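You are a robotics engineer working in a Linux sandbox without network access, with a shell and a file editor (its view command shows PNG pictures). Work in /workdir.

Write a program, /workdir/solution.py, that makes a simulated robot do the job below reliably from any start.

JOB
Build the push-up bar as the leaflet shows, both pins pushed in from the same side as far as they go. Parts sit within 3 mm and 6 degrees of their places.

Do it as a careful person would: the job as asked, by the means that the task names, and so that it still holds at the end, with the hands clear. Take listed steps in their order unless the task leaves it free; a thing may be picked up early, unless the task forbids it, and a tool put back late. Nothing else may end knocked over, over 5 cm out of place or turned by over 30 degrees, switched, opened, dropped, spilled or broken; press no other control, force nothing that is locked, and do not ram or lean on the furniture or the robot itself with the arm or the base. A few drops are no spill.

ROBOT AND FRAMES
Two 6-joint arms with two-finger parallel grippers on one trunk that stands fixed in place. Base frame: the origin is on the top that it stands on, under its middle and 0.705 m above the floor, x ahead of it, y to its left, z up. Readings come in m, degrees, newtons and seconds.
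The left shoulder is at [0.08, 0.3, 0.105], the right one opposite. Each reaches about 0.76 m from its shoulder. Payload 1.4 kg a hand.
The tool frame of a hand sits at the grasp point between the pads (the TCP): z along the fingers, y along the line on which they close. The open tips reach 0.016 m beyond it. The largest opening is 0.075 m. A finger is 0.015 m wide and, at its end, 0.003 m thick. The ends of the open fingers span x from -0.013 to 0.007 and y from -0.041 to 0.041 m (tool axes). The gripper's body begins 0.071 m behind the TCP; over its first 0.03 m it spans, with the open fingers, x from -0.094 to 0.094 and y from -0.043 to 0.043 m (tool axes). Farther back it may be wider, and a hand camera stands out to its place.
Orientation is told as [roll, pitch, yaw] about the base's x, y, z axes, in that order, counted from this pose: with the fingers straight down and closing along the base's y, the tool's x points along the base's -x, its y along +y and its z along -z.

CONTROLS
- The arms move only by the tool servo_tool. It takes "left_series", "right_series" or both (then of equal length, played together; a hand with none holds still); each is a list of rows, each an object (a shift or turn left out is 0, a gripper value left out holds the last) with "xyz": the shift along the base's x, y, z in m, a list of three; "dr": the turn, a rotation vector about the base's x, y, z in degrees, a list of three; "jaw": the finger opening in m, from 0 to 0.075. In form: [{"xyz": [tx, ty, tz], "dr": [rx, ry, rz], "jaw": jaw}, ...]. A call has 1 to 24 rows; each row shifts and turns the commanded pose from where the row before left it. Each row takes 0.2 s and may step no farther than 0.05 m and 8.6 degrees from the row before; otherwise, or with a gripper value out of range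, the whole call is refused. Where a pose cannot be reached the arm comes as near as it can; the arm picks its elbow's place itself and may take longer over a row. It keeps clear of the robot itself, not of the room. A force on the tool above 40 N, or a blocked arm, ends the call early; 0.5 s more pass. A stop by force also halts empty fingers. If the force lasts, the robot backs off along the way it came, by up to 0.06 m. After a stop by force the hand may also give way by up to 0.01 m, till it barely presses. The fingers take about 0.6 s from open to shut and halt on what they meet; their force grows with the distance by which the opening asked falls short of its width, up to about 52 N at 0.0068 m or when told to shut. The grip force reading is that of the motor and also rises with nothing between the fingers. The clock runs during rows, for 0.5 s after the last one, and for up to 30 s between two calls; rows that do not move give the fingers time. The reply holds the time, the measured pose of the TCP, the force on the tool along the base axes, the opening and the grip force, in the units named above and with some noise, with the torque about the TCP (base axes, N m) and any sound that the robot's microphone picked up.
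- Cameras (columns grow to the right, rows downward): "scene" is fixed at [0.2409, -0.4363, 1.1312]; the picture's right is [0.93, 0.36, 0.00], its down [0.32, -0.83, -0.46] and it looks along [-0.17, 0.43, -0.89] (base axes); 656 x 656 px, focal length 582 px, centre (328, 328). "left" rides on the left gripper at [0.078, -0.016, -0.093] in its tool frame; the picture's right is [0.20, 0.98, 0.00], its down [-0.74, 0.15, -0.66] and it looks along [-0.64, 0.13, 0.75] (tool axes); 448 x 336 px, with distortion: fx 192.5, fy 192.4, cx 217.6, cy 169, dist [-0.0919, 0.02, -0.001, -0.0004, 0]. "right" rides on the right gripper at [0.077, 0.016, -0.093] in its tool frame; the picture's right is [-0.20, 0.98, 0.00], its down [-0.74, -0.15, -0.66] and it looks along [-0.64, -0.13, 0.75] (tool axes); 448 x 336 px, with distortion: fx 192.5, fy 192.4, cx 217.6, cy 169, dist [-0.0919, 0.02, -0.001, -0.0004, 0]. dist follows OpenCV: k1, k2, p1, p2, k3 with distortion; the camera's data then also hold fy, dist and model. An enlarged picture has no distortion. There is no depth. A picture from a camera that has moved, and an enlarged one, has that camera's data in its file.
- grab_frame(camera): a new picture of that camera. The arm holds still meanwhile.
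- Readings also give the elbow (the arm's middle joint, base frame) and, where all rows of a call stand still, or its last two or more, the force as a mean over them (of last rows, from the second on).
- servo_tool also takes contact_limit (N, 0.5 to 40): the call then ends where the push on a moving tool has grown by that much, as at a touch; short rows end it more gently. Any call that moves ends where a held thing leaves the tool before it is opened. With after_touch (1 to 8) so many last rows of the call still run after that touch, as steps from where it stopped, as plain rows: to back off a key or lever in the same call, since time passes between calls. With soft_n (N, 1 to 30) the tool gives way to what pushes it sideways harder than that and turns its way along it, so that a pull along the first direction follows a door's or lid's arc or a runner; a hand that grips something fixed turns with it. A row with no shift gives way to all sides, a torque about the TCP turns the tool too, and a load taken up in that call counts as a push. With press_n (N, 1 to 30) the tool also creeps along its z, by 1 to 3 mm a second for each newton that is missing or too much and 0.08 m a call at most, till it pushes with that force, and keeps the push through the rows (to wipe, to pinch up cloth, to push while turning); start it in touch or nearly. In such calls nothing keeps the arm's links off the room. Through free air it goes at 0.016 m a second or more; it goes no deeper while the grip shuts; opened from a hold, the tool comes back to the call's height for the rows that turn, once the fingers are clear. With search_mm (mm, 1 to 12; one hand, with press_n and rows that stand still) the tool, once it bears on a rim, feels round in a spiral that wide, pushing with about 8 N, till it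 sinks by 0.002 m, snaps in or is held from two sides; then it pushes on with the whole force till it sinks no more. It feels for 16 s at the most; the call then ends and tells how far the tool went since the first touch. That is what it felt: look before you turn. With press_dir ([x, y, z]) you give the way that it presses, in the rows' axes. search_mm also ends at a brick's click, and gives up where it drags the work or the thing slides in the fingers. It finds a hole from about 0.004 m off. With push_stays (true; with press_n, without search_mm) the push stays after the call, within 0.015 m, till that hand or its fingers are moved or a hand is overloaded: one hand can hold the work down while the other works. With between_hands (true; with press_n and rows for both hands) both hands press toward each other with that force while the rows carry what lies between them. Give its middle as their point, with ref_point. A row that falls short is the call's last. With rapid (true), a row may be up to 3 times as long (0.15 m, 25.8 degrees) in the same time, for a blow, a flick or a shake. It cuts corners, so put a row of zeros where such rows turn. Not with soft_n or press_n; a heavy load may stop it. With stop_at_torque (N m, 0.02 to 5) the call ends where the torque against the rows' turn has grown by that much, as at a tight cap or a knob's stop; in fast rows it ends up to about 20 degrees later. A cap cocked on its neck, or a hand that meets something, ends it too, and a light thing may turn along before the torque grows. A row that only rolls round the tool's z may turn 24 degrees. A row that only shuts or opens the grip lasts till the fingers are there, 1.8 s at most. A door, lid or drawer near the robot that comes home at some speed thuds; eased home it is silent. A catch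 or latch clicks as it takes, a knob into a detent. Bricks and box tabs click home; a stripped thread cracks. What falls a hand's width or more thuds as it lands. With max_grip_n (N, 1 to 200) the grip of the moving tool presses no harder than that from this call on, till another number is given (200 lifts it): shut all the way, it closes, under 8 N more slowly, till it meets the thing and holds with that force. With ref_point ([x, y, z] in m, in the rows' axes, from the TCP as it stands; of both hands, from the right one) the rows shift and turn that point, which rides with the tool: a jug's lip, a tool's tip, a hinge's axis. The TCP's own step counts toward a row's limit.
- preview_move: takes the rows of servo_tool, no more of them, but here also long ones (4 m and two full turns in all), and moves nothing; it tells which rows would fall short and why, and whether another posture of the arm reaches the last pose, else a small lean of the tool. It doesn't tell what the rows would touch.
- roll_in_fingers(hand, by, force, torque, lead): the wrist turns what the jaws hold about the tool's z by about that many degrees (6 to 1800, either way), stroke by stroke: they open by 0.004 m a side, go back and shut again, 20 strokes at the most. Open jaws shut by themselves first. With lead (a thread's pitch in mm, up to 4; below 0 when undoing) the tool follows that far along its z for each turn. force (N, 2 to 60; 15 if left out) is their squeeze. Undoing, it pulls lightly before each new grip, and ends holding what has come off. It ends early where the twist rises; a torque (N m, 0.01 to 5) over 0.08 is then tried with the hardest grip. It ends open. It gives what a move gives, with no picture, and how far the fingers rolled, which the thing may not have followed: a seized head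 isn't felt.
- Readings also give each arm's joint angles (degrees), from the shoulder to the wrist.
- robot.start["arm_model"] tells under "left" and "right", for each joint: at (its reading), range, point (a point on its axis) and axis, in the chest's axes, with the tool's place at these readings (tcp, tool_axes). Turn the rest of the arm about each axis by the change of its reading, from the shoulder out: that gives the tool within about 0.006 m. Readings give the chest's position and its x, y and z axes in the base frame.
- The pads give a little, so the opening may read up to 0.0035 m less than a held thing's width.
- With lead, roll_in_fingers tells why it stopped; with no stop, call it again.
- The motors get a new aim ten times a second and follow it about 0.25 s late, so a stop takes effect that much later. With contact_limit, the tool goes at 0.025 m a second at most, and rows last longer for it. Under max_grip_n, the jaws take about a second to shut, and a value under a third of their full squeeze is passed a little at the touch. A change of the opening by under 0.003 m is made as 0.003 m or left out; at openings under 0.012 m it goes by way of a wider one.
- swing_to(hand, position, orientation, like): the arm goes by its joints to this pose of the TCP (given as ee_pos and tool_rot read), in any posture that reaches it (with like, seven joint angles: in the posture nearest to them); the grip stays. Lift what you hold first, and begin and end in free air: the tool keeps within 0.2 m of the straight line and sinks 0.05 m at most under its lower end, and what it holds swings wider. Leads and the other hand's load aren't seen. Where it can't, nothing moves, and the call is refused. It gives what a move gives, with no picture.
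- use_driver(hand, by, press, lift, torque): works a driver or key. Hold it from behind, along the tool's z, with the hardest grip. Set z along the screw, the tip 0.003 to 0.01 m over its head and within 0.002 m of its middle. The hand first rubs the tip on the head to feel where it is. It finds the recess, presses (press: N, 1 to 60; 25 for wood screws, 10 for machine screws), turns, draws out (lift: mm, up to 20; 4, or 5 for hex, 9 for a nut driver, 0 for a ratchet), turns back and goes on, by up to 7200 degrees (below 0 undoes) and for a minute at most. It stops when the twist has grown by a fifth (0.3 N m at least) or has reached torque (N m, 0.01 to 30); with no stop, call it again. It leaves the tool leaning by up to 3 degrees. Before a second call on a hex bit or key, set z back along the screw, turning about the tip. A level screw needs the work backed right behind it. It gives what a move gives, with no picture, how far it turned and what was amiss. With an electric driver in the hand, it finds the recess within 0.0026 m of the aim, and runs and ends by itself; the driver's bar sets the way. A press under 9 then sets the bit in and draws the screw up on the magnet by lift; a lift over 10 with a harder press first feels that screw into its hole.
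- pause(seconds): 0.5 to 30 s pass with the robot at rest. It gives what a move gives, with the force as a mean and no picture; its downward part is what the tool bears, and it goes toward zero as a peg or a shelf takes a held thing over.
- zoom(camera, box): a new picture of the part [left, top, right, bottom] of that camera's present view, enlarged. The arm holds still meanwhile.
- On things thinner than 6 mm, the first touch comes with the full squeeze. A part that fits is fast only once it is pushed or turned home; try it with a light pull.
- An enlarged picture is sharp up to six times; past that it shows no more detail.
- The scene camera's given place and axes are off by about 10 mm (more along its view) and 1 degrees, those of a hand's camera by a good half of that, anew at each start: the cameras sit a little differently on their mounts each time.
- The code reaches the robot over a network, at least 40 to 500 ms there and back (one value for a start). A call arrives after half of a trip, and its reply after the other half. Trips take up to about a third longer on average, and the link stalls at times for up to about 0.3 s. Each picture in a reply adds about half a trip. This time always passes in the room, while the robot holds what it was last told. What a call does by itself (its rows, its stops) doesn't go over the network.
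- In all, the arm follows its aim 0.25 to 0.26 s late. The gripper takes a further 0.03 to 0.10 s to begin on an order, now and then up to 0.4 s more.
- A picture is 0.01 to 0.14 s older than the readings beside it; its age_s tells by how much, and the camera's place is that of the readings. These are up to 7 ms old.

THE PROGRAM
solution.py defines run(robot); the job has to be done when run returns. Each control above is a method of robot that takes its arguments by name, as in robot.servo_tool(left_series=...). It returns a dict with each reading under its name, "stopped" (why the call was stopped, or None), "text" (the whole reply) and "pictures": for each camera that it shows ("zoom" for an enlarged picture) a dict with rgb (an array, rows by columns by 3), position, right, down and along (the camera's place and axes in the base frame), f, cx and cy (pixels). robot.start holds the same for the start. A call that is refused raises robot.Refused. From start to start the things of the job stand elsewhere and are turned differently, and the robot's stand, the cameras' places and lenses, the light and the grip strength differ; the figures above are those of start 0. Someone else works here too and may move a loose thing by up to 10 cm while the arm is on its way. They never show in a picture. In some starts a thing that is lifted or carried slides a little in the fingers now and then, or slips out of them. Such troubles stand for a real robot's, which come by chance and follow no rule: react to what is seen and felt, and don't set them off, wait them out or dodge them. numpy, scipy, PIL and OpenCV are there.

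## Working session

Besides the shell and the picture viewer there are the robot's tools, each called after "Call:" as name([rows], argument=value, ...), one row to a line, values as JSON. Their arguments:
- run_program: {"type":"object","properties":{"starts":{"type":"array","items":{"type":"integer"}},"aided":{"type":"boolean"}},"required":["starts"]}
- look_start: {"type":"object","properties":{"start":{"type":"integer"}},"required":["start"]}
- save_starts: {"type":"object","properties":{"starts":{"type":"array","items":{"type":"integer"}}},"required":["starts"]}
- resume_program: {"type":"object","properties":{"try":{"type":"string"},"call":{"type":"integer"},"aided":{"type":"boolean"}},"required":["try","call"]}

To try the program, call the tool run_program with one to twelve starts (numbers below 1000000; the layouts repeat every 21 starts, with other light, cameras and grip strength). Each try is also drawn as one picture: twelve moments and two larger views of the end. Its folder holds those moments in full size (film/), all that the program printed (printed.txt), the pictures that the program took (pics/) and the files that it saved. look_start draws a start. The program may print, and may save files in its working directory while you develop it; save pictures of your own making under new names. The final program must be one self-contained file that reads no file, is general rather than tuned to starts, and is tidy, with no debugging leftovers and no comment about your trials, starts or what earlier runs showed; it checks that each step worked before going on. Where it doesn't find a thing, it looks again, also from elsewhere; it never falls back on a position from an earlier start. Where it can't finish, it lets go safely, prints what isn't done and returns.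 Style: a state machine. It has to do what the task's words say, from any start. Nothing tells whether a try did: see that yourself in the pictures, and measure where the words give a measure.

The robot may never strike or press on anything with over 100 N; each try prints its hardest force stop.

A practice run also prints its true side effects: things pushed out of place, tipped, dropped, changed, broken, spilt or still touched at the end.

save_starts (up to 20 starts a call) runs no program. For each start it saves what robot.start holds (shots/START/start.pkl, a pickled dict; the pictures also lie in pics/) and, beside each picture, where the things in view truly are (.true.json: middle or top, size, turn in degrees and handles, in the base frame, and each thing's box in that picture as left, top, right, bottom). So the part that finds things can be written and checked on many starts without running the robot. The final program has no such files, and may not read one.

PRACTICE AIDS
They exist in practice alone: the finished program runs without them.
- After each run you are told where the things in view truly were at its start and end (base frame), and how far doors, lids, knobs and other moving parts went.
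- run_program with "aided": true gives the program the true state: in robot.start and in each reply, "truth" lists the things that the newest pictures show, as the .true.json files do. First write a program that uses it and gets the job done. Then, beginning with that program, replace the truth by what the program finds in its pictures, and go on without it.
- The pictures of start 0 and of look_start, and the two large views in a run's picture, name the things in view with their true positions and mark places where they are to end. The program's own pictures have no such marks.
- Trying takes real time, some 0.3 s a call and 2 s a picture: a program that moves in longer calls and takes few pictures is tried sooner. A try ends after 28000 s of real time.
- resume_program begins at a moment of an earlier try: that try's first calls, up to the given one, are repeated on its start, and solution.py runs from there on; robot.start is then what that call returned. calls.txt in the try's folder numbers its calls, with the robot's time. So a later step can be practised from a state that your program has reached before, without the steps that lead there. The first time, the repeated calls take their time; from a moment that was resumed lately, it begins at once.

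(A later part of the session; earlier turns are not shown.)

```bash
cd /workdir; ls -la runs/024_start21 | head -12; du -sh runs/024_start*; sed -n '/grip bar -> grip/,$p' runs/024_start21/dev.txt | cut -c1-230
```

```text
total 13628
drwxr-xr-x  2 agent agent    4096 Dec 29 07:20 .
drwxr-xr-x 53 agent agent    4096 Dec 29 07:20 ..
-rw-r--r--  1 agent agent    5093 Jan  1  1970 calls.txt
-rw-r--r--  1 agent agent 2717148 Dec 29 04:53 ck_010_SURVEY.pkl
-rw-r--r--  1 agent agent    8337 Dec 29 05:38 dev.txt
-rw-r--r--  1 agent agent 1449910 Jan  1  1970 film.png
-rw-r--r--  1 agent agent  106288 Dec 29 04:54 find_012.jpg
-rw-r--r--  1 agent agent  139581 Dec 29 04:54 find_013.jpg
-rw-r--r--  1 agent agent  121029 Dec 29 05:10 find_129.jpg
-rw-r--r--  1 agent agent  387984 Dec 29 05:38 log.pkl
-rw-r--r--  1 agent agent  257410 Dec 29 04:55 look_023.jpg
21M	runs/024_start15
462M	runs/024_start16
20M	runs/024_start19
14M	runs/024_start21
22M	runs/024_start23
22M	runs/024_start26
19M	runs/024_start27
21M	runs/024_start39
  plan left grip bar -> grip bar z in part (0.2 0.1 -1.0) 1s
FETCH #99 t=159
   #103 [l t92/258 g86/171 p80/30] [s t88/459 u94/251 g88/200 p96/69] dL(0.9 -2.4 0.5 -0.0 -0.0 0.2) 1s
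   #106 [l t90/257 g85/169 p90/28] [s t89/466 u94/251 g86/178 p98/69 p100/26] 1s
   #109 [l t91/240 g89/174 p82/16] [s t89/486 u92/251 g85/163 p98/70 p98/42] 1s
CARRY #112 t=184
  SETBACK #113 Setback the left arm was stopped: stopped in row 12 (left hand): the held thing left the tool; the commanded pose is now the measured one
RECOVER #113 t=187
SURVEY #115 t=190
   confirm#121 upright True (0.1 1.2 0.3 0.1 -0.2 -0.2)
   find#129 grip bar scene (364.0 7.0 25.0) -> (378.7 23.8 18.4)(-0.3 -0.6 0.7) 0.69 14s
   [('sole', '(179.2 -58.3 23.8)', 48.2), ('tray', '(411.0 211.4 -0.2)', 32.8)] [True, True, False, False, False] 
CHOOSE #129 t=197
  plan right grip bar -> grip bar z in part (0.2 0.6 -0.8) 17s
FETCH #129 t=19
   #134 [r s51/84 t81/114 u71/34 g38/128 p58/14 p71/13] [s s98/39 t90/268 u88/79 u91/32 g36/43 p94/34 p92/31] dR(9.8 -4.2 4.4 2.1 -2.3 1.9) 2s
   #137 [r s25/69 t31/150 g28/188 p56/31] [s t97/34 g44/90] MISSING grip bar 4s
  SETBACK #137 Setback not seen as expected: grip bar
RECOVER #137 t=253
SURVEY #138 t=260
   [('sole', '(178.8 -57.9 23.8)', 47.9), ('tray', '(411.0 211.4 -0.2)', 32.8)] [True, True, False, False, False] 
CHOOSE #148 t=268
  plan right grip bar -> grip bar z in part (0.2 0.6 -0.8) 12s
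FETCH #148 t=268
   #152 [r s33/70 t35/146 g27/185 p42/31] [s t92/34 g43/96] MISSING tool,grip bar 4s
  SETBACK #152 Setback not seen as expected: tool, grip bar
RECOVER #152 t=294
SURVEY #153 t=301
   [('sole', '(178.8 -57.9 23.8)', 47.9), ('tray', '(411.0 211.4 -0.2)', 32.8)] [True, True, False, False, False] 
CHOOSE #163 t=310
  plan right grip bar -> grip bar z in part (0.0 0.5 -0.9) 18s
FETCH #163 t=310
   #167 [r s76/55 t84/154 g65/147 p90/29 p83/28] [s t83/29 g47/120] dR(-12.9 1.6 -8.1 1.5 2.8 0.5) dgrip(0.3 2.1 2.0 -0.0 -2.8 2.5) 4s
   #170 [r s52/41 t44/151 g35/151 p42/29 p37/17] [s t85/26 g45/105] MISSING grip bar 4s
  SETBACK #170 Setback not seen as expected: grip bar
RECOVER #170 t=350
SURVEY #171 t=356
   confirm#179 grip bar True (-0.5 -2.0 -1.9 0.0 2.3 -2.5)
   [('sole', '(178.7 -57.9 23.8)', 47.9), ('tray', '(411.2 211.6 -0.2)', 32.8)] [True, True, False, False, False] 
CHOOSE #181 t=365
  plan right grip bar -> spot z in part (-0.2 0.3 -0.9) 19s
FETCH #181 t=365
   #186 [r s61/26 t71/92 g64/105 p83/22 p93/23] [s t89/53 g54/70] dR(-1.6 0.5 -1.8 0.0 0.5 -0.1) dgrip(0.2 1.1 1.0 -0.0 -1.2 1.2) 3s
   #189 [r s41/27 t58/93 g39/109 p76/23 p73/22] [s t89/39 g42/75] MISSING grip bar 3s
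  SETBACK #189 Setback not seen as expected: grip bar
RECOVER #189 t=405
SURVEY #190 t=411
   confirm#198 grip bar True (-0.2 -1.1 -1.0 0.0 1.2 -1.3)
   [('sole', '(178.7 -57.8 23.8)', 47.9), ('tray', '(411.3 211.6 -0.2)', 32.9)] [True, True, False, False, False] 
CHOOSE #200 t=420
  plan right grip bar -> spot z in part (-0.2 0.3 -0.9) 22s
FETCH #200 t=420
   #204 [r s48/25 t76/91 g68/101 p84/22 p93/24] [s t88/48 g51/69] dR(-0.4 -1.1 0.8 0.0 0.2 -0.0) 3s
   #207 [r s44/28 t53/89 g35/109 p50/23 p55/22] [s t85/44 g48/71] MISSING grip bar 4s
  SETBACK #207 Setback not seen as expected: grip bar
RECOVER #207 t=462
SURVEY #208 t=469
   [('sole', '(178.7 -57.8 23.8)', 47.9), ('tray', '(411.3 211.6 -0.2)', 32.9)] [True, True, False, False, False] 
CHOOSE #218 t=478
  plan right grip bar -> spot z in part (0.2 -0.3 -0.9) 23s
FETCH #218 t=478
   #221 [r s98/31 t79/30 g69/114] dR(-2.2 -0.2 -9.8 -0.4 -0.4 -0.1) dgrip(-2.0 0.2 -0.2 -0.0 2.7 2.7) 2s
   #223 [r t74/36 g67/113] dR(0.0 -1.2 1.2 -0.3 -0.3 -0.0) 2s
   #225 [r t58/40 g65/122] dgrip(-2.2 -0.6 0.7 0.0 0.8 0.3) 2s
CARRY #228 t=531
   #231 [r g84/107] dR(1.7 5.4 3.2 -1.1 -0.0 0.6) dhold(-1.7 0.5 -3.8 -0.1 2.1 0.1) 1s
      short 18.6 aside 12.4 turned 3.3 (-0.5 -12.4) w35.0
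LAY #231 t=541
   #233 [r g87/108] dR(-1.7 1.5 -0.7 0.1 0.5 -0.0) 1s
      short 7.6 aside 3.8 turned 1.2 (-2.1 -3.1) w35.0
RELEASE #234 t=548
CHECK #236 t=551
   #238 [r g19/124] MISSING tool,grip bar 2s
  SETBACK #238 Setback not seen as expected: tool, grip bar
RECOVER #238 t=553
SURVEY #238 t=553
   confirm#246 grip bar True (21.7 22.3 0.7 0.1 -0.1 -0.3)
   [('sole', '(179.0 -58.0 23.8)', 47.8), ('tray', '(411.0 212.1 -0.2)', 32.7)] [True, True, False, False, False] 
CHOOSE #248 t=567
  plan left grip bar -> grip bar z in part (0.0 0.2 -1.0) 1s
FETCH #248 t=197
   #252 [l s70/40 t66/47 g68/153] [s s100/58 t93/66 u90/80 u91/114 g78/150] dL(-1.6 -0.6 1.1 0.4 -0.3 -0.3) 3s
   #255 [l s64/35 t62/37 g69/151] [s s100/59 t94/77 u90/80 u92/114 g74/150] 2s
   #257 [l s48/23 g70/139] 1s
CARRY #260 t=601
   #264 [l s89/34 g63/124] [s s96/190 t83/78 u94/200 u97/141 g55/164] dL(-37.5 -5.0 6.5 0.5 -0.1 -0.1) dhold(-1.1 0.1 0.4 0.5 4.0 -0.5) 5s
      short 63.4 aside 34.0 turned 4.7 (-32.8 5.7) w34.8
ENTER #264 t=609
   #267 [l s2/35 u10/30 g50/127] [s s97/207 t83/51 u80/250 u89/114 g15/186] MISSING hold 7s
  SETBACK #267 Setback not seen as expected: hold
```

View /workdir/runs/024_start21/film.png

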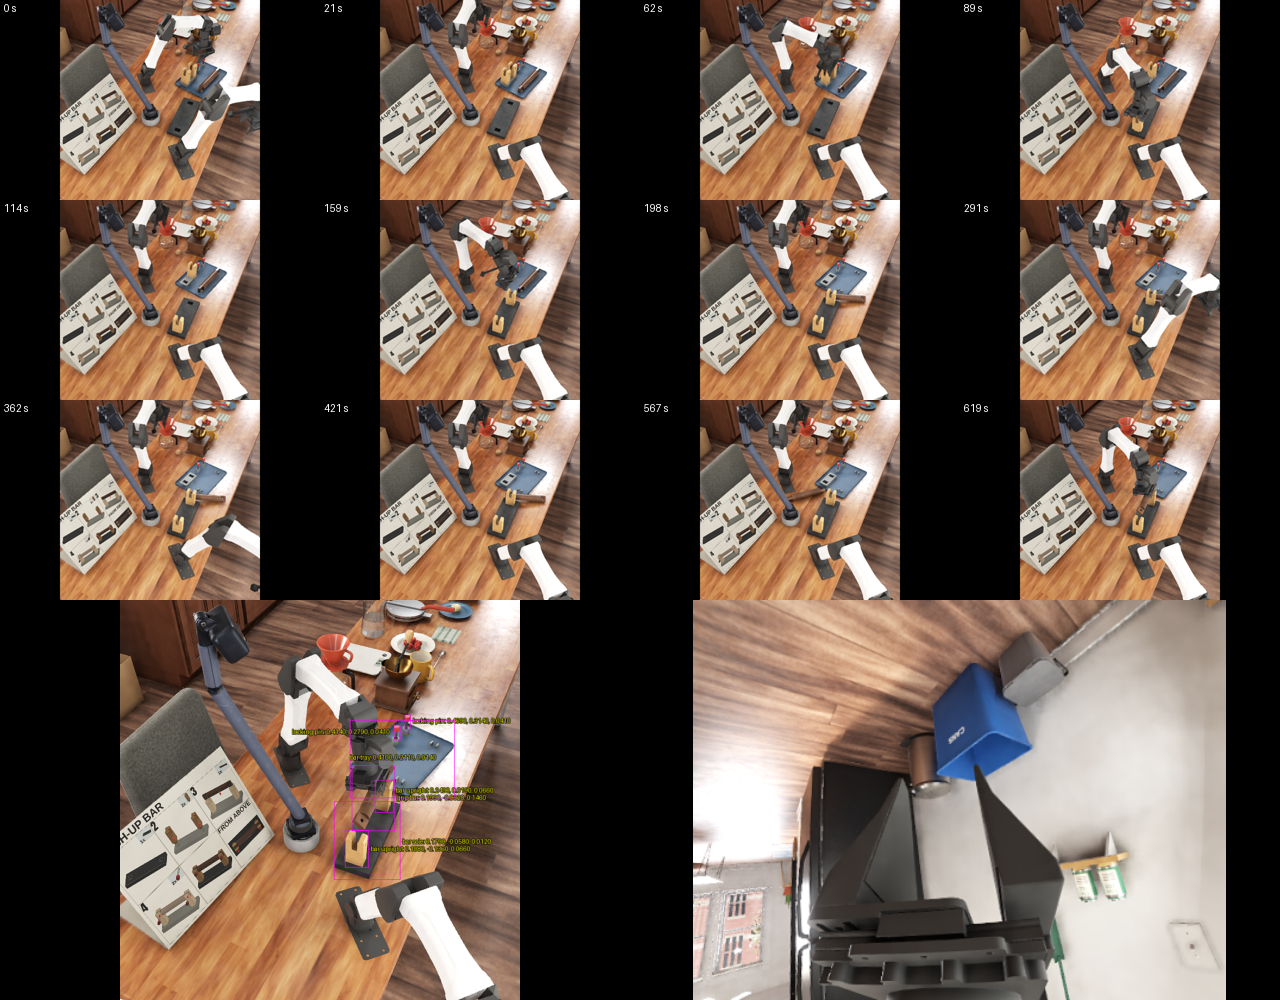

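```bash
cd /workdir; cat tmp/grid.py | head -20; R=runs/024_start21; python tmp/grid.py tmp/g.jpg 2 900 $R/find_129.jpg $R/look_134.jpg $R/look_137.jpg $R/look_186.jpg; python tmp/grid.py tmp/g2.jpg 2 900 $R/look_225.jpg $R/look_233.jpg $R/look_238.jpg $R/look_252.jpg $R/look_264.jpg $R/look_267.jpg; ls runs/024_start16 | head -50
```

```text
import sys,cv2,numpy as np
out=sys.argv[1]; n=int(sys.argv[2]); w=int(sys.argv[3]); fs=sys.argv[4:]
ims=[]
for f in fs:
    im=cv2.imread(f); h=int(round(im.shape[0]*w/im.shape[1])); im=cv2.resize(im,(w,h),interpolation=cv2.INTER_AREA if w<im.shape[1] else cv2.INTER_CUBIC)
    cv2.putText(im,f.split('/')[-1][:-4],(4,14),0,0.5,(0,255,0),1); ims.append(im)
H=max(i.shape[0] for i in ims)
ims=[np.vstack([i,np.zeros((H-i.shape[0],w,3),np.uint8)]) for i in ims]
while len(ims)%n: ims.append(np.zeros_like(ims[0]))
cv2.imwrite(out,np.vstack([np.hstack(ims[k:k+n]) for k in range(0,len(ims),n)]))
calls.txt
ck_009_SURVEY.pkl
ck_017_CHOOSE.pkl
ck_033_CARRY.pkl
ck_036_ENTER.pkl
ck_040_PUSH.pkl
ck_042_RELEASE.pkl
ck_046_CHOOSE.pkl
ck_059_CARRY.pkl
ck_061_ENTER.pkl
ck_071_PUSH.pkl
ck_073_RELEASE.pkl
ck_078_CHOOSE.pkl
ck_091_CARRY.pkl
ck_094_ENTER.pkl
ck_104_PUSH.pkl
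ck_113_RELEASE.pkl
ck_118_CHOOSE.pkl
ck_130_CARRY.pkl
ck_137_RELEASE.pkl
ck_142_CHOOSE.pkl
ck_154_CARRY.pkl
ck_162_ENTER.pkl
ck_188_PUSH.pkl
ck_200_RELEASE.pkl
ck_216_CHOOSE.pkl
ck_241_CHOOSE.pkl
ck_253_CARRY.pkl
ck_262_ENTER.pkl
ck_275_PUSH.pkl
ck_291_RELEASE.pkl
ck_310_CHOOSE.pkl
ck_310_INSPECT.pkl
dev.txt
film.png
find_011.jpg
find_012.jpg
log.pkl
look_022.jpg
look_025.jpg
look_028.jpg
look_030.jpg
look_036.jpg
look_038.jpg
look_040.jpg
look_042.jpg
look_046.jpg
look_050.jpg
look_053.jpg
look_056.jpg
```

View /workdir/tmp/g.jpg

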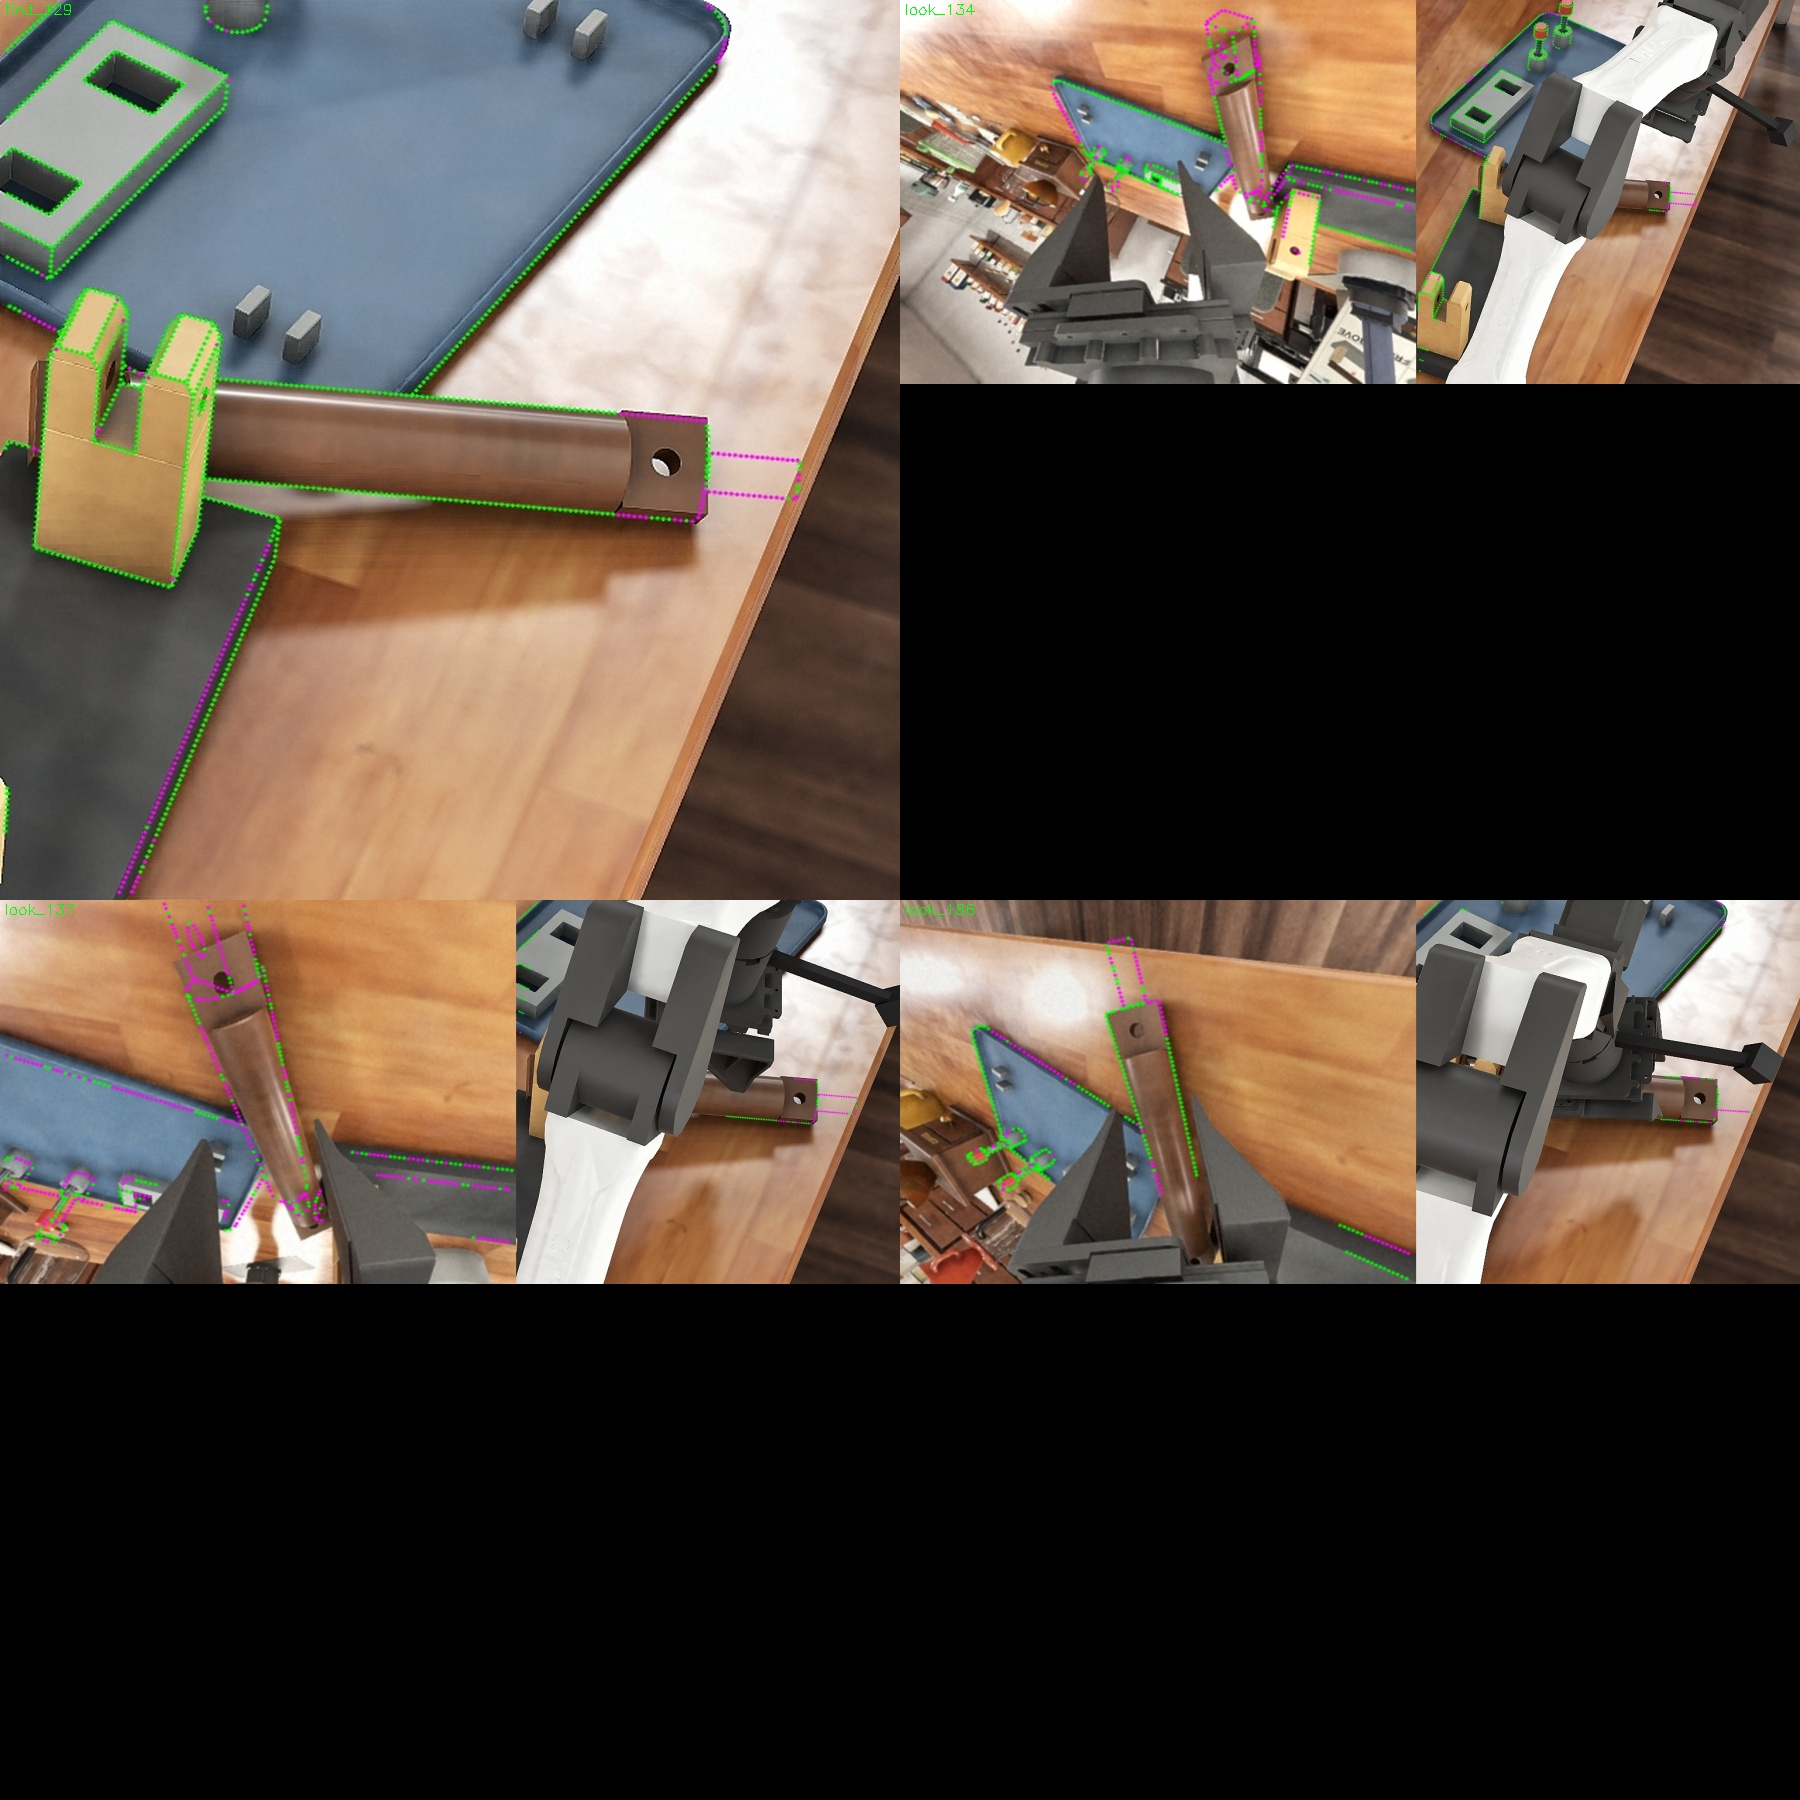

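View /workdir/tmp/g2.jpg

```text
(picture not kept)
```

```bash
cd /workdir; cat src/vis.py src/find.py src/kinds.py
```

```text
# ---------------------------------------------------------------- pictures

FAINT = 3.0
GAMMA = 2.2


def camera_pose(data):
    axes = np.array([data["right"], data["down"], data["along"]], float).T
    return pose(data["position"], Rotation.from_matrix(axes).as_matrix())


def project(camera, f, centre, points):
    """Pixels and depths of points in the base frame."""
    local = apply(inv(camera.pose), points)
    depth = np.maximum(local[..., 2], 1e-3)
    return local[..., :2] * (f / depth[..., None]) + centre, local[..., 2]


def doubled(normals):
    """Directions with their angles doubled, so that opposite ones are alike."""
    return np.c_[normals[:, 0] ** 2 - normals[:, 1] ** 2, 2 * normals[:, 0] * normals[:, 1]]


class Picture:
    def __init__(self, data, camera):
        self.camera, self.rgb = camera, np.asarray(data["rgb"])
        self.f, self.centre = data["f"], np.array([data["cx"], data["cy"]]) - 0.5
        self.size = np.array(self.rgb.shape[1::-1])
        values = self.rgb.astype(np.float32)
        self.tone = cv2.GaussianBlur(np.sqrt(values + 12) * 20, (0, 0), 0.8)
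        self.light = cv2.GaussianBlur((values / 255) ** GAMMA, (0, 0), 0.8)
        self.fields = {}

    def project(self, points):
        return project(self.camera, self.f, self.centre, points)

    def gloss(self, body):
        """By how many pixels reflections may displace the edges of a body."""
        return body.shape.gloss * self.f / np.linalg.norm((body.pose - self.camera.pose)[:3, 3])

    def shows(self, points, solids, owner=None):
        pixels, depth = self.project(points)
        shown = ((pixels > 3) & (pixels < self.size - 4)).all(-1) & (depth > 0.02)
        if shown.any():
            shown[shown] = ~solids.hide(self.camera, points[shown], owner)
        return shown

    def outline(self, body, solids, spacing=5.0, whole=False):
        """Points along the visible edges of a body, and their directions, in its own frame.
        With whole, also those beyond the picture's border."""
        edges, where = body.shape.edges, body.pose
        sight = apply(inv(where), self.camera.pose[:3, 3]) - (edges[:, :3] + edges[:, 3:6]) / 2
        sight /= np.linalg.norm(sight, axis=1)[:, None]
        one, two = (edges[:, 6:9] * sight).sum(1), (edges[:, 9:12] * sight).sum(1)
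        edges = edges[np.where(edges[:, 12] > 0, one * two < 0, np.maximum(one, two) > 0.08)]
        a, b = edges[:, :3], edges[:, 3:6]
        pixels, depth = self.project(apply(where, [a, b]))
        lengths = np.linalg.norm(pixels[1] - pixels[0], axis=1) * (depth.min(0) > 0.02)
        counts = np.diff(np.round(np.r_[0, np.cumsum(np.minimum(lengths, 1000) / spacing)])).astype(int)
        which = np.repeat(np.arange(len(edges)), counts)
        share = (np.arange(len(which)) - np.repeat(np.cumsum(counts) - counts, counts) + 0.5) / counts[which]
        points, ways = a[which] + share[:, None] * (b - a)[which], (b - a)[which]
        placed = apply(where, points)
        keep = ~solids.hide(self.camera, placed, body) if whole else self.shows(placed, solids, body)
        return points[keep], ways[keep] / np.linalg.norm(ways[keep], axis=1)[:, None]

    def normals(self, body, points, ways):
        where = body.pose
        pixels = self.project(apply(where, points))[0]
        along = self.project(apply(where, points + 1e-4 * ways))[0] - pixels
        along /= np.maximum(np.linalg.norm(along, axis=1), 1e-9)[:, None]
        return pixels, np.c_[-along[:, 1], along[:, 0]]

    def edges_near(self, pixels, normals, reach):
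        """For each pixel, the offset along its normal to the likeliest edge, and its contrast.
        Edges are placed by the light itself, where blur moves them to neither side."""
        span, pitch = math.ceil(reach) + 2, 0.5 if reach < 8 else 1.0
        steps = np.arange(-span, span + 0.1, pitch)
        line = pixels[:, None] + steps[None, :, None] * normals[:, None]
        side = 1.5 * np.c_[normals[:, 1], -normals[:, 0]][:, None]

        def slopes(image):
            profile = sum(cv2.remap(image, (line + k * side).astype(np.float32), None, cv2.INTER_LINEAR,
                                    borderMode=cv2.BORDER_REPLICATE) for k in (-1, 0, 1))
            return np.linalg.norm(profile[:, 2:] - profile[:, :-2], axis=2) / (6 * pitch)

        slope, contrast = slopes(self.light), slopes(self.tone)[:, 1:-1]
        left, mid, right, steps = slope[:, :-2], slope[:, 1:-1], slope[:, 2:], steps[2:-2]
        contrast *= (mid >= left) & (mid > right)
        best = np.arange(len(pixels)), (contrast / (contrast + 12) * np.exp(-(steps / reach) ** 2)).argmax(1)
        left, mid, right = left[best], mid[best], right[best]
        fine = np.clip(0.5 * (right - left) / np.maximum(2 * mid - left - right, 1e-9), -1, 1)
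        return steps[best[1]] + pitch * fine, contrast[best]

    def rivalled(self, points, normals, offsets, solids):
        """Which of the edges found at these offsets from some points may belong to other solids."""
        depth = self.project(points)[1]
        step = normals @ self.camera.pose[:3, :2].T * (depth / self.f)[:, None]
        beside = np.vstack([points + step * (offsets + side)[:, None] for side in (-2, 2)])
        return solids.hide(self.camera, beside).reshape(2, -1).any(0)

    def field(self, shrink):
        """Direction (as a doubled angle) and strength of the edges, in a smaller picture."""
        if shrink not in self.fields:
            small = cv2.resize(self.tone, None, fx=1 / shrink, fy=1 / shrink, interpolation=cv2.INTER_AREA)
            small = cv2.GaussianBlur(small, (0, 0), 0.7)
            gx, gy = cv2.Scharr(small, -1, 1, 0) / 32, cv2.Scharr(small, -1, 0, 1) / 32
            xx, yy, xy = (gx * gx).sum(2), (gy * gy).sum(2), (gx * gy).sum(2)
            power = xx + yy + 1e-6
            scale = np.sqrt(power) / (np.sqrt(power) + 12) / power
            self.fields[shrink] = np.dstack([xx - yy, 2 * xy]) * scale[..., None]
        return self.fields[shrink]

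    def reader(self, field, shrink, covers):
        """A function that reads a shrunk field at pixels; blank outside it and behind the covers."""
        open_view = np.ones(field.shape[:2], np.uint8)
        for body in covers:
            for hull in body.shape.hulls if body is not self.camera else []:
                pixels, depth = self.project(apply(body.pose, hull))
                if depth.min() > 0.01:
                    cv2.fillConvexPoly(open_view, cv2.convexHull((pixels / shrink).astype(np.int32)), 0)
        field = np.pad(field * open_view[..., None], ((1, 1), (1, 1), (0, 0))).astype(np.float32)

        def read(pixels):
            cells = np.clip((pixels + 0.5) / shrink + 1, 0, np.array(field.shape[1::-1]) - 1).astype(int)
            return field[cells[..., 1], cells[..., 0]]

        return read


def strain(twist, doubt):
    """The squared length of twists, counted in standard deviations."""
    return (twist @ np.linalg.inv(doubt) * twist).sum(-1)


def say(ways):
    """Weights for the edge points of a body, which give each of its three directions about the same say."""
    axes = np.abs(ways).argmax(1)
    return 1 / (np.bincount(axes, minlength=3)[axes] + 15.0)


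def explore(picture, bodies, mover, doubt, blockers, chance):
    """Moves a body, within a covariance, to where the edges of the bodies suit a picture best.
    A swarm of guesses is thinned out and scattered anew over ever finer pictures."""
    where, carrier, shrinks = mover.pose, mover in picture.camera.chain(), (6, 6, 4, 4, 3, 3, 2, 2, 1.5, 1.5)
    covers = [body for body in blockers if carrier and mover in body.chain()]
    solids, samples = Solids([body for body in blockers if body not in covers] or bodies), []
    for body in bodies:
        points, ways = picture.outline(body, solids, whole=True)
        pixels, normals = picture.normals(body, points, ways)
        near = (np.abs(pixels - picture.size / 2) < 0.6 * picture.size).all(1)
        samples += [*np.c_[apply(inv(where) @ body.pose, points[near]), doubled(normals[near]), say(ways[near])]]
    if len(samples) < 8:
        return
    shares = np.cumsum([sample[5] for sample in samples])
    samples = np.array(samples)[np.searchsorted(shares / shares[-1], (np.arange(150) + 0.5) / 150)]
    points, directions = samples[:, :3], samples[:, 3:5] * shares[-1] / 150
    readers = {shrink: picture.reader(picture.field(shrink), shrink, covers) for shrink in set(shrinks)}
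    swarm = chance.multivariate_normal(np.zeros(6), doubt, 4000)
    for shrink in shrinks:
        shifts, turns = swarm[:, None, :3], Rotation.from_rotvec(swarm[:, 3:]).as_matrix()
        moved = (points - shifts) @ turns if carrier else points @ turns.transpose(0, 2, 1) + shifts
        score = np.einsum("spc,pc->s", readers[shrink](picture.project(apply(where, moved))[0]), directions)
        best = swarm[np.argsort(0.03 * np.sqrt(strain(swarm, doubt)) - score)[:100]]
        a, b, c = best[chance.integers(len(best), size=(3, 1200))]
        swarm = np.vstack([best, a + 0.6 * (b - c)])
    mover.local = nudged(mover.local, swarm[0])


def sample(views, blockers, spacing=6.0):
    """For each pair of a picture and a body: its visible edge points, and the solids foreign to it."""
    solids = Solids(blockers)
    rivals = {root: Solids(others) for root in {body.chain()[-1] for _, body in views}
              for others in [[other for other in blockers if root not in other.chain()]] if others}
    return [(picture, body, points, ways, rivals.get(body.chain()[-1])) for picture, body in views
            for points, ways in [picture.outline(body, solids, spacing)] if len(points)]


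def pair_up(samples, reach):
    """Gives each sampled point the edge next to it in its picture, and a weight."""
    pairs = []
    for picture, body, points, ways, rivals in samples:
        pixels, normals = picture.normals(body, points, ways)
        offset, contrast = picture.edges_near(pixels, normals, max(reach, picture.gloss(body)))
        weight = (contrast > FAINT) * contrast / (contrast + 10)
        if rivals:
            weight *= ~picture.rivalled(apply(body.pose, points), normals, offset, rivals)
        pairs.append((picture, body, points, pixels + offset[:, None] * normals, normals, weight))
    return pairs


def settle(pairs, free, priors, tolerance):
    """Moves the free bodies so that paired points near their edges; those that miss by more than
    the tolerance count little. free maps a body to its covariance about its prior pose, which
    gives way to clear evidence. The new covariances are returned."""
    order = list(free)
    for _ in range(2):
        offs = [twist_to(priors[body], body.local) for body in order]
        matrix = block_diag(*(np.linalg.inv(free[body]) / (1 + strain(off, free[body]) / 15)
                              for body, off in zip(order, offs)))
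        pull = -matrix @ np.concatenate(offs)
        for picture, body, points, targets, normals, weight in pairs:
            rows, miss = sensitivity(picture, body, points, targets, normals, order)
            trust = weight / (1 + (miss / max(tolerance, picture.gloss(body))) ** 2) ** 2
            matrix += rows.T @ (rows * trust[:, None])
            pull += rows.T @ (miss * trust)
        for body, step in zip(order, np.linalg.solve(matrix, pull).reshape(-1, 6)):
            body.local = nudged(body.local, step)
    covariance = np.linalg.inv(matrix)
    return {body: covariance[6 * k:6 * k + 6, 6 * k:6 * k + 6] for k, body in enumerate(order)}


def fit(pictures, bodies, free, blockers, reaches=(6, 4, 3, 3, 2, 2), priors=None, spacing=6.0):
    """Draws the edges of the bodies onto the edges of the pictures that are near them."""
    priors = priors or {body: body.local for body in free}
    for round_, reach in enumerate(reaches):
        if round_ % 2 == 0:
            samples = sample(list(itertools.product(pictures, bodies)), blockers, spacing)
        doubts = settle(pair_up(samples, reach), free, priors, 0.3 * reach)
    return doubts


def sensitivity(picture, body, points, targets, normals, order):
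    """How edge points move along their normals as the free bodies move, and how far they miss."""
    world = apply(body.pose, points)
    pixels, depth = picture.project(world)
    grade = np.c_[normals * picture.f, -((pixels - picture.centre) * normals).sum(1)]
    grade = (grade / np.maximum(depth, 0.01)[:, None]) @ picture.camera.pose[:3, :3].T
    rows = np.zeros((len(world), 6 * len(order)))
    for sign, chain in ((1, body.chain()), (-1, picture.camera.chain())):
        for link in chain:
            if link in order:
                k, where = 6 * order.index(link), link.pose
                rows[:, k:k + 3] += sign * grade @ where[:3, :3]
                rows[:, k + 3:k + 6] += sign * np.cross(world - where[:3, 3], grade) @ where[:3, :3]
    return rows, ((targets - pixels) * normals).sum(1)


def evidence(pictures, bodies, blockers):
    """For each picture and each body that it shows: how surely each of the body's visible edge
    points lies on an edge, and their weights."""
    solids, found = Solids(blockers), {}
    for picture, body in itertools.product(pictures, bodies):
        points, ways = picture.outline(body, solids)
        if len(points):
            slack = max(1.3, 1.3 * picture.gloss(body))
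            offset, contrast = picture.edges_near(*picture.normals(body, points, ways), slack + 1.7)
            found[picture, body] = np.exp(-(offset / slack) ** 4) * np.clip(contrast / 3 - 0.7, 0, 1), say(ways)
    return found


def agreement(marks):
    """The weighted share of hits in some evidence."""
    return sum(hits @ weights for hits, weights in marks) / (sum(weights.sum() for _, weights in marks) + 1e-9)


def support(pictures, bodies, blockers):
    """The share of the bodies' visible edge points that lie on an edge, and their number."""
    hits = np.concatenate([[], *(hits for hits, _ in evidence(pictures, bodies, blockers).values())])
    return hits.sum() / max(len(hits), 1), len(hits)


class Match:
    """Fits free bodies so that some bodies suit some pictures. What a picture then does not bear
    out is sought in that picture alone, ever more widely, and the fit is redone with what is found."""
    SEARCHES = [(1.0, 0.88), (2.0, 0.82), (3.0, 0.76), (1.5, 0.66), (4.0, 0.6), (5.0, 0.5)]    # width, fair share
    SURPRISE = spread(3, 0.8)       # how far a body is sought beyond its covariance

    def __init__(self, pictures, bodies, free, blockers, fixed=()):
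        self.pictures, self.bodies, self.free, self.blockers = pictures, bodies, free, blockers
        self.priors = {body: body.local for body in free}
        self.chance, self.merit = np.random.default_rng(0), -math.inf
        self.refine((6, 4, 3, 3, 2, 2))
        movers = [body for body in free if body not in fixed]
        for (width, fair), picture, mover in itertools.product(self.SEARCHES, pictures, movers):
            carrier = mover in picture.camera.chain()
            group = [body for body in bodies if (mover in body.chain()) != carrier]
            marks = [self.evidence[picture, body] for body in group if (picture, body) in self.evidence]
            if sum(len(hits) for hits, _ in marks) > 12 and agreement(marks) < fair:
                self.search(picture, group, mover, width, agreement(marks))

    def refine(self, reaches):
        """Fits everything at once, and keeps the outcome if it is the best so far."""
        doubts = fit(self.pictures, self.bodies, self.free, self.blockers, reaches, self.priors)
        found = evidence(self.pictures, self.bodies, self.blockers)
        merit = sum(max(0, (hits - 0.45) @ weights) for hits, weights in found.values()) - 0.06 * sum(
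            math.log(1 + strain(twist_to(self.priors[body], body.local), doubt) / 15)
            for body, doubt in self.free.items())
        if merit > self.merit:
            self.merit, self.doubts, self.evidence = merit, doubts, found
            self.best = {body: body.local for body in self.free}
        for body, local in self.best.items():
            body.local = local

    def search(self, picture, group, mover, width, before):
        leeway = width ** 2 * (self.free[mover] + self.SURPRISE)
        explore(picture, group, mover, leeway, self.blockers, self.chance)
        fit([picture], group, {mover: leeway}, self.blockers, (3, 3, 2, 2))
        better = agreement(evidence([picture], group, self.blockers).values()) > max(before + 0.04, 0.5)
        views = [(picture, body) for body in group]
        pairs = pair_up(sample(views, self.blockers), 2) if better else []
        mover.local = self.best[mover]
        if better:
            sure = [view for view, marks in self.evidence.items() if view not in views and agreement([marks]) > 0.65]
            pairs += pair_up(sample(sure, self.blockers), 2)
            for tolerance in (1000, 1000, 3):
                settle(pairs, self.free, self.priors, tolerance)
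            self.refine((3, 3, 2, 2))

# ------------------------------------------------------------------ finding

def likeness(colours, kind):
    """How well colours suit a kind of thing, from 0 to 1."""
    red, green, blue = np.moveaxis(np.log(colours.astype(np.float32) + 4), -1, 0)
    tint = np.stack([red - green, blue - green, green - math.log(128)], -1)
    return np.exp(-0.5 * (((tint - kind.tint[:3]) / kind.tint[3:]) ** 2).sum(-1))


def inner_points(thing):
    """Points within the first solid of a thing, where its colour shows."""
    hull = thing.shape.hulls[0]
    return np.random.default_rng(0).dirichlet(np.full(len(hull), 2.5 / len(hull)), 24) @ hull


def colour_match(picture, thing, blockers):
    points = apply(thing.pose, inner_points(thing))
    points = points[picture.shows(points, Solids([body for body in blockers if body is not thing]))]
    if not len(points):
        return 0.0
    u, v = np.round(picture.project(points)[0]).astype(int).T
    return float(likeness(picture.rgb[v, u], thing.kind).mean())


def fresh_places(picture, earlier, thing, covers, count=3):
    """Points near the table where a picture shows a thing's colour and an earlier one did not."""
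    now, then = (cv2.GaussianBlur(np.log(each.rgb + np.float32(12)), (0, 0), 1.0) for each in (picture, earlier))
    change = np.abs(now - then - np.median(now - then, axis=(0, 1))).max(-1)
    like, liked = (likeness(each.rgb, thing.kind) ** 0.5 for each in (picture, earlier))
    fresh = np.clip(change / 0.12 - 0.7, 0, 1) * (like - 0.5 * liked).clip(0)
    marks = np.arange(-0.5, 0.8, 0.003)
    spots, size = corners(marks, marks, [0.025]), np.ptp(thing.shape.hulls[0], axis=0).max()
    score = picture.reader(fresh[..., None], 1, covers)(picture.project(spots)[0]).reshape(len(marks), -1)
    score, places = cv2.GaussianBlur(score, (0, 0), size / 0.008).ravel(), []
    while len(places) < count and score.max() > 0.03:
        places.append(spots[score.argmax()])
        score[np.linalg.norm(spots - places[-1], axis=1) < size + 0.02] = 0
    return places


def propose(picture, thing, restings, centre, radius, ground, covers, count=6):
    """The likeliest poses of a thing with its middle within a radius of a point, best first.
    ground gives the height of the surface under points."""
    probe, middle = Body(thing.name, thing.shape), thing.shape.middle()
    size = np.linalg.norm(probe.cloud()[:, :2], axis=1).max().clip(0.05)
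    pixel = np.linalg.norm(picture.camera.pose[:3, 3] - [*centre[:2], 0]) / picture.f
    shrink = max(1, round(max(radius / 90, size / 32) / pixel))
    edges, step = picture.field(shrink), 1.3 * shrink * pixel
    colours = cv2.resize(picture.rgb, edges.shape[1::-1], interpolation=cv2.INTER_AREA)
    read = picture.reader(np.dstack([edges, likeness(colours, thing.kind)]), shrink, covers)
    marks = np.arange(-radius, radius, step)
    spots = corners(marks, marks, [0])
    spots = spots[np.hypot(*spots[:, :2].T) < radius] + [*centre[:2], 0]
    spots[:, 2] = ground(spots)

    def votes(at, points):
        return read(picture.project(at[:, None] + points)[0])

    patch = corners(*[np.linspace(-size / 3, size / 3, 4)] * 2, [0.015])
    spots = spots[votes(spots, patch)[..., 2].max(1) > 0.25]
    found, inside = [], inner_points(thing)
    yaws = np.arange(0, 360, math.degrees(1.5 * step / size)) if len(spots) else []
    for resting, yaw in itertools.product(restings, yaws):
        lying = spin(EZ, yaw) @ resting
        lying = shifted(lying, -apply(lying, middle) * [1, 1, 0])
        probe.local = shifted(lying, spots.mean(0))
        points, ways = picture.outline(probe, Solids([probe]), size / pixel / 6, whole=True)
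        direction = doubled(picture.normals(probe, points, ways)[1])
        score = np.einsum("spc,pc->s", votes(spots, apply(lying, points))[..., :2], direction) / len(points)
        best = np.argsort(-score)[:len(spots) // 30 + 5]
        score = score[best] + 0.4 * votes(spots[best], apply(lying, inside))[..., 2].mean(1)
        found.append((score.max(), shifted(lying, spots[best[score.argmax()]])))
    ranked = [(where,) for _, where in sorted(found, key=lambda item: -item[0])]
    return [where for where, in distinct(thing.kind, ranked, count)]


def leanings(kind):
    """A kind's resting poses, and those with one of its ends propped up."""
    hull, poses = np.vstack(kind.shape.hulls), list(kind.restings)
    for resting in kind.restings[:2]:
        axis = np.eye(3)[np.ptp(apply(resting, hull), axis=0)[:2].argmin()]
        for tilted in (spin(axis, degrees) @ resting for degrees in (-20, 20)):
            poses.append(shifted(tilted, -apply(tilted, hull)[:, 2].min() * EZ))
    return poses


def distinct(kind, guesses, count):
    """The first so many guesses, each led by a pose, that are not much like an earlier one."""
    chosen = []
    for guess in guesses:
        gaps = (gap(guess[0], nearest_twin(kind, other[0], guess[0])) for other in chosen)
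        if len(chosen) < count and all(distance > 0.01 or angle > 12 for distance, angle in gaps):
            chosen.append(guess)
    return chosen

# ------------------------------------------------------------------- kinds

@dataclass
class Grasp:
    pose: np.ndarray        # of the tool, in the part's frame
    width: float
    cost: float
    spare: float = 0.02     # how much wider than that the fingers open

    @property
    def opening(self):
        return self.width + self.spare


@dataclass
class Kind:
    """What is known about a sort of thing before it is seen."""
    name: str
    shape: Shape
    tint: tuple             # log red/green, log blue/green and log brightness, then their tolerances
    restings: list          # poses in which it can lie on a top, but for a turn about z
    twins: list = field(default_factory=lambda: [np.eye(4)])    # poses in which it looks the same
    grasps: list = field(default_factory=list)
    holders: list = field(default_factory=list)                 # its places in the tray
    makeshifts: list = field(default_factory=list)              # grasps for where it has fallen close to things
    layings: int = 1                                            # in how many of the restings it may be put down


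def spin(axis, degrees):
    return pose(rotation=turn(axis, degrees))


def nearest_twin(kind, where, like):
    """Of the poses that look the same as where, the one turned least from like."""
    return max((where @ twin for twin in kind.twins), key=lambda t: (t[:3, :3] * like[:3, :3]).sum())


def leaning_grasp(point, degrees, reach=0.0, frame=np.eye(4)):
    """A tool that closes along the frame's y on a point which lies reach beyond its TCP,
    with the frame's -z that many degrees from the fingers toward the camera."""
    return frame @ pose(point, turn(EY, -degrees) @ TOOL_DOWN) @ pose([0, 0, -reach])


def upright_kind():
    def grasp(lean, height, width, cost, reach=0.006, aside=0.0, spare=0.02):
        point, frame = (math.copysign(aside, -lean), 0, height), spin(EZ, 90 * (width < 0.04))
        return Grasp(leaning_grasp(point, lean, reach, frame), width, cost + min(0.5, abs(lean - 27) / 90), spare)

    leans = range(-135, 136, 9)
    grasps = [grasp(lean, 0.07 if abs(lean) < 90 else 0.03, 0.05, 0.0, 0.0) for lean in leans]
    grasps += [grasp(lean, 0.05, 0.05, 0.1) for lean in leans]
    grasps += [grasp(lean, 0.06, 0.05, 0.12, aside=0.004) for lean in leans if 40 < abs(lean) < 80]
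    grasps += [grasp(lean, 0.05, 0.03, 0.2, 0.0) for lean in leans[::2] if abs(lean) > 25]
    grasps += [grasp(lean, 0.06, 0.03, 0.22, aside=0.008) for lean in leans if 30 < abs(lean) < 80]
    makeshifts = [grasp(side * lean, height, width, 0.25 + 10 * aside, 0.008, aside, 0.01)
                  for side in (-1, 1) for lean in range(54, 127, 18) for height in (0.015, 0.04, 0.06, 0.085)
                  for width in (0.05, 0.03) for aside in (0.008, 0.014)]
    restings = [pose([0, 0, 0.015], turn(EY, 90)), pose([0, 0, UPRIGHT_HALF], turn(EX, 90)),
                pose([0, 0, TENON]), pose([0, 0, UPRIGHT_TOP], turn(EX, 180))]
    return Kind("upright", upright_shape(), (0.19, -0.38, 0.35, 0.1, 0.15, 0.4), restings,
                [spin(EZ, 0), spin(EZ, 180)], grasps,
                [pose([x, 0.055, RACK_TOP + 0.0005]) for x in RACK_XS], makeshifts, 3)


def bar_kind():
    def grasps(xs, rolls, reach, cost, spare):
        return [Grasp(leaning_grasp((x, 0, 0), lean, reach, spin(EX, roll)), 2 * BAR_RADIUS,
                      cost + abs(lean) / 120 + abs(roll) / 400 + abs(x + 0.01) * 5, spare)
                for x in xs for roll in rolls for lean in range(-36, 37, 12)]

    restings = [pose([0, 0, BAR_RADIUS], turn(EX, roll)) for roll in (0, 45, 90, 135)]
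    return Kind("grip bar", bar_shape(), (0.33, -0.26, -0.25, 0.1, 0.1, 0.35), restings,
                [spin(EZ, a) @ spin(EX, b) for a in (0, 180) for b in (0, 180)],
                grasps((-0.02, 0.02), range(-90, 90, 6), 0.007, 0.0, 0.02),
                [pose([0, -0.055, TRAY_FLOOR + BAR_RADIUS])],
                grasps((-0.075, -0.045, 0, 0.045, 0.075), range(-90, 90, 15), 0.011, 0.3, 0.008))


def pin_kind():
    leans = [-110, -100, -90, -75, -60, -52, -45, 0, 45, 52, 60, 75, 83, 90, 97, 104, 111, 118]
    grasps = [Grasp(leaning_grasp((0, 0, 0.012), lean, 0.009), 2 * PIN_RADIUS, abs(lean) / 300) for lean in leans]
    makeshifts = [Grasp(leaning_grasp((0, 0, z), side * lean, 0.0125), width, 0.6, spare)
                  for z, width, spare in ((0.01, 2 * PIN_RADIUS, 0.008), (-0.014, 0.008, 0.01), (-0.04, 0.008, 0.01))
                  for side in (-1, 1) for lean in (50, 70, 90, 110, 130)]
    restings = [pose([0, 0, PIN_RADIUS], turn(EY, 85)), pose([0, 0, PIN_HEAD], turn(EY, 180))]
    return Kind("pin", pin_shape(), (0.95, -0.1, -0.5, 0.3, 0.25, 0.6), restings,
                [spin(EZ, a) for a in range(0, 360, 10)], grasps,
                [pose([x, 0.055, TRAY_FLOOR + PIN_SHAFT]) for x in PIN_HOLDER_XS], makeshifts)


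def sole_kind():
    return Kind("sole", sole_shape(), (0.0, 0.02, -0.5, 0.14, 0.14, 0.45), [pose([0, 0, SOLE_HEIGHT])],
                [spin(EZ, 0), spin(EZ, 180)])


def tray_kind():
    return Kind("tray", tray_shape(), (-0.3, 0.25, -0.2, 0.2, 0.17, 0.5), [np.eye(4)])


class Thing(Body):
    def __init__(self, kind, local=None, parent=None):
        super().__init__(kind.name, kind.shape, local, parent)
        self.kind = kind
        self.lies = False       # whether it lies loose on a flat top
```

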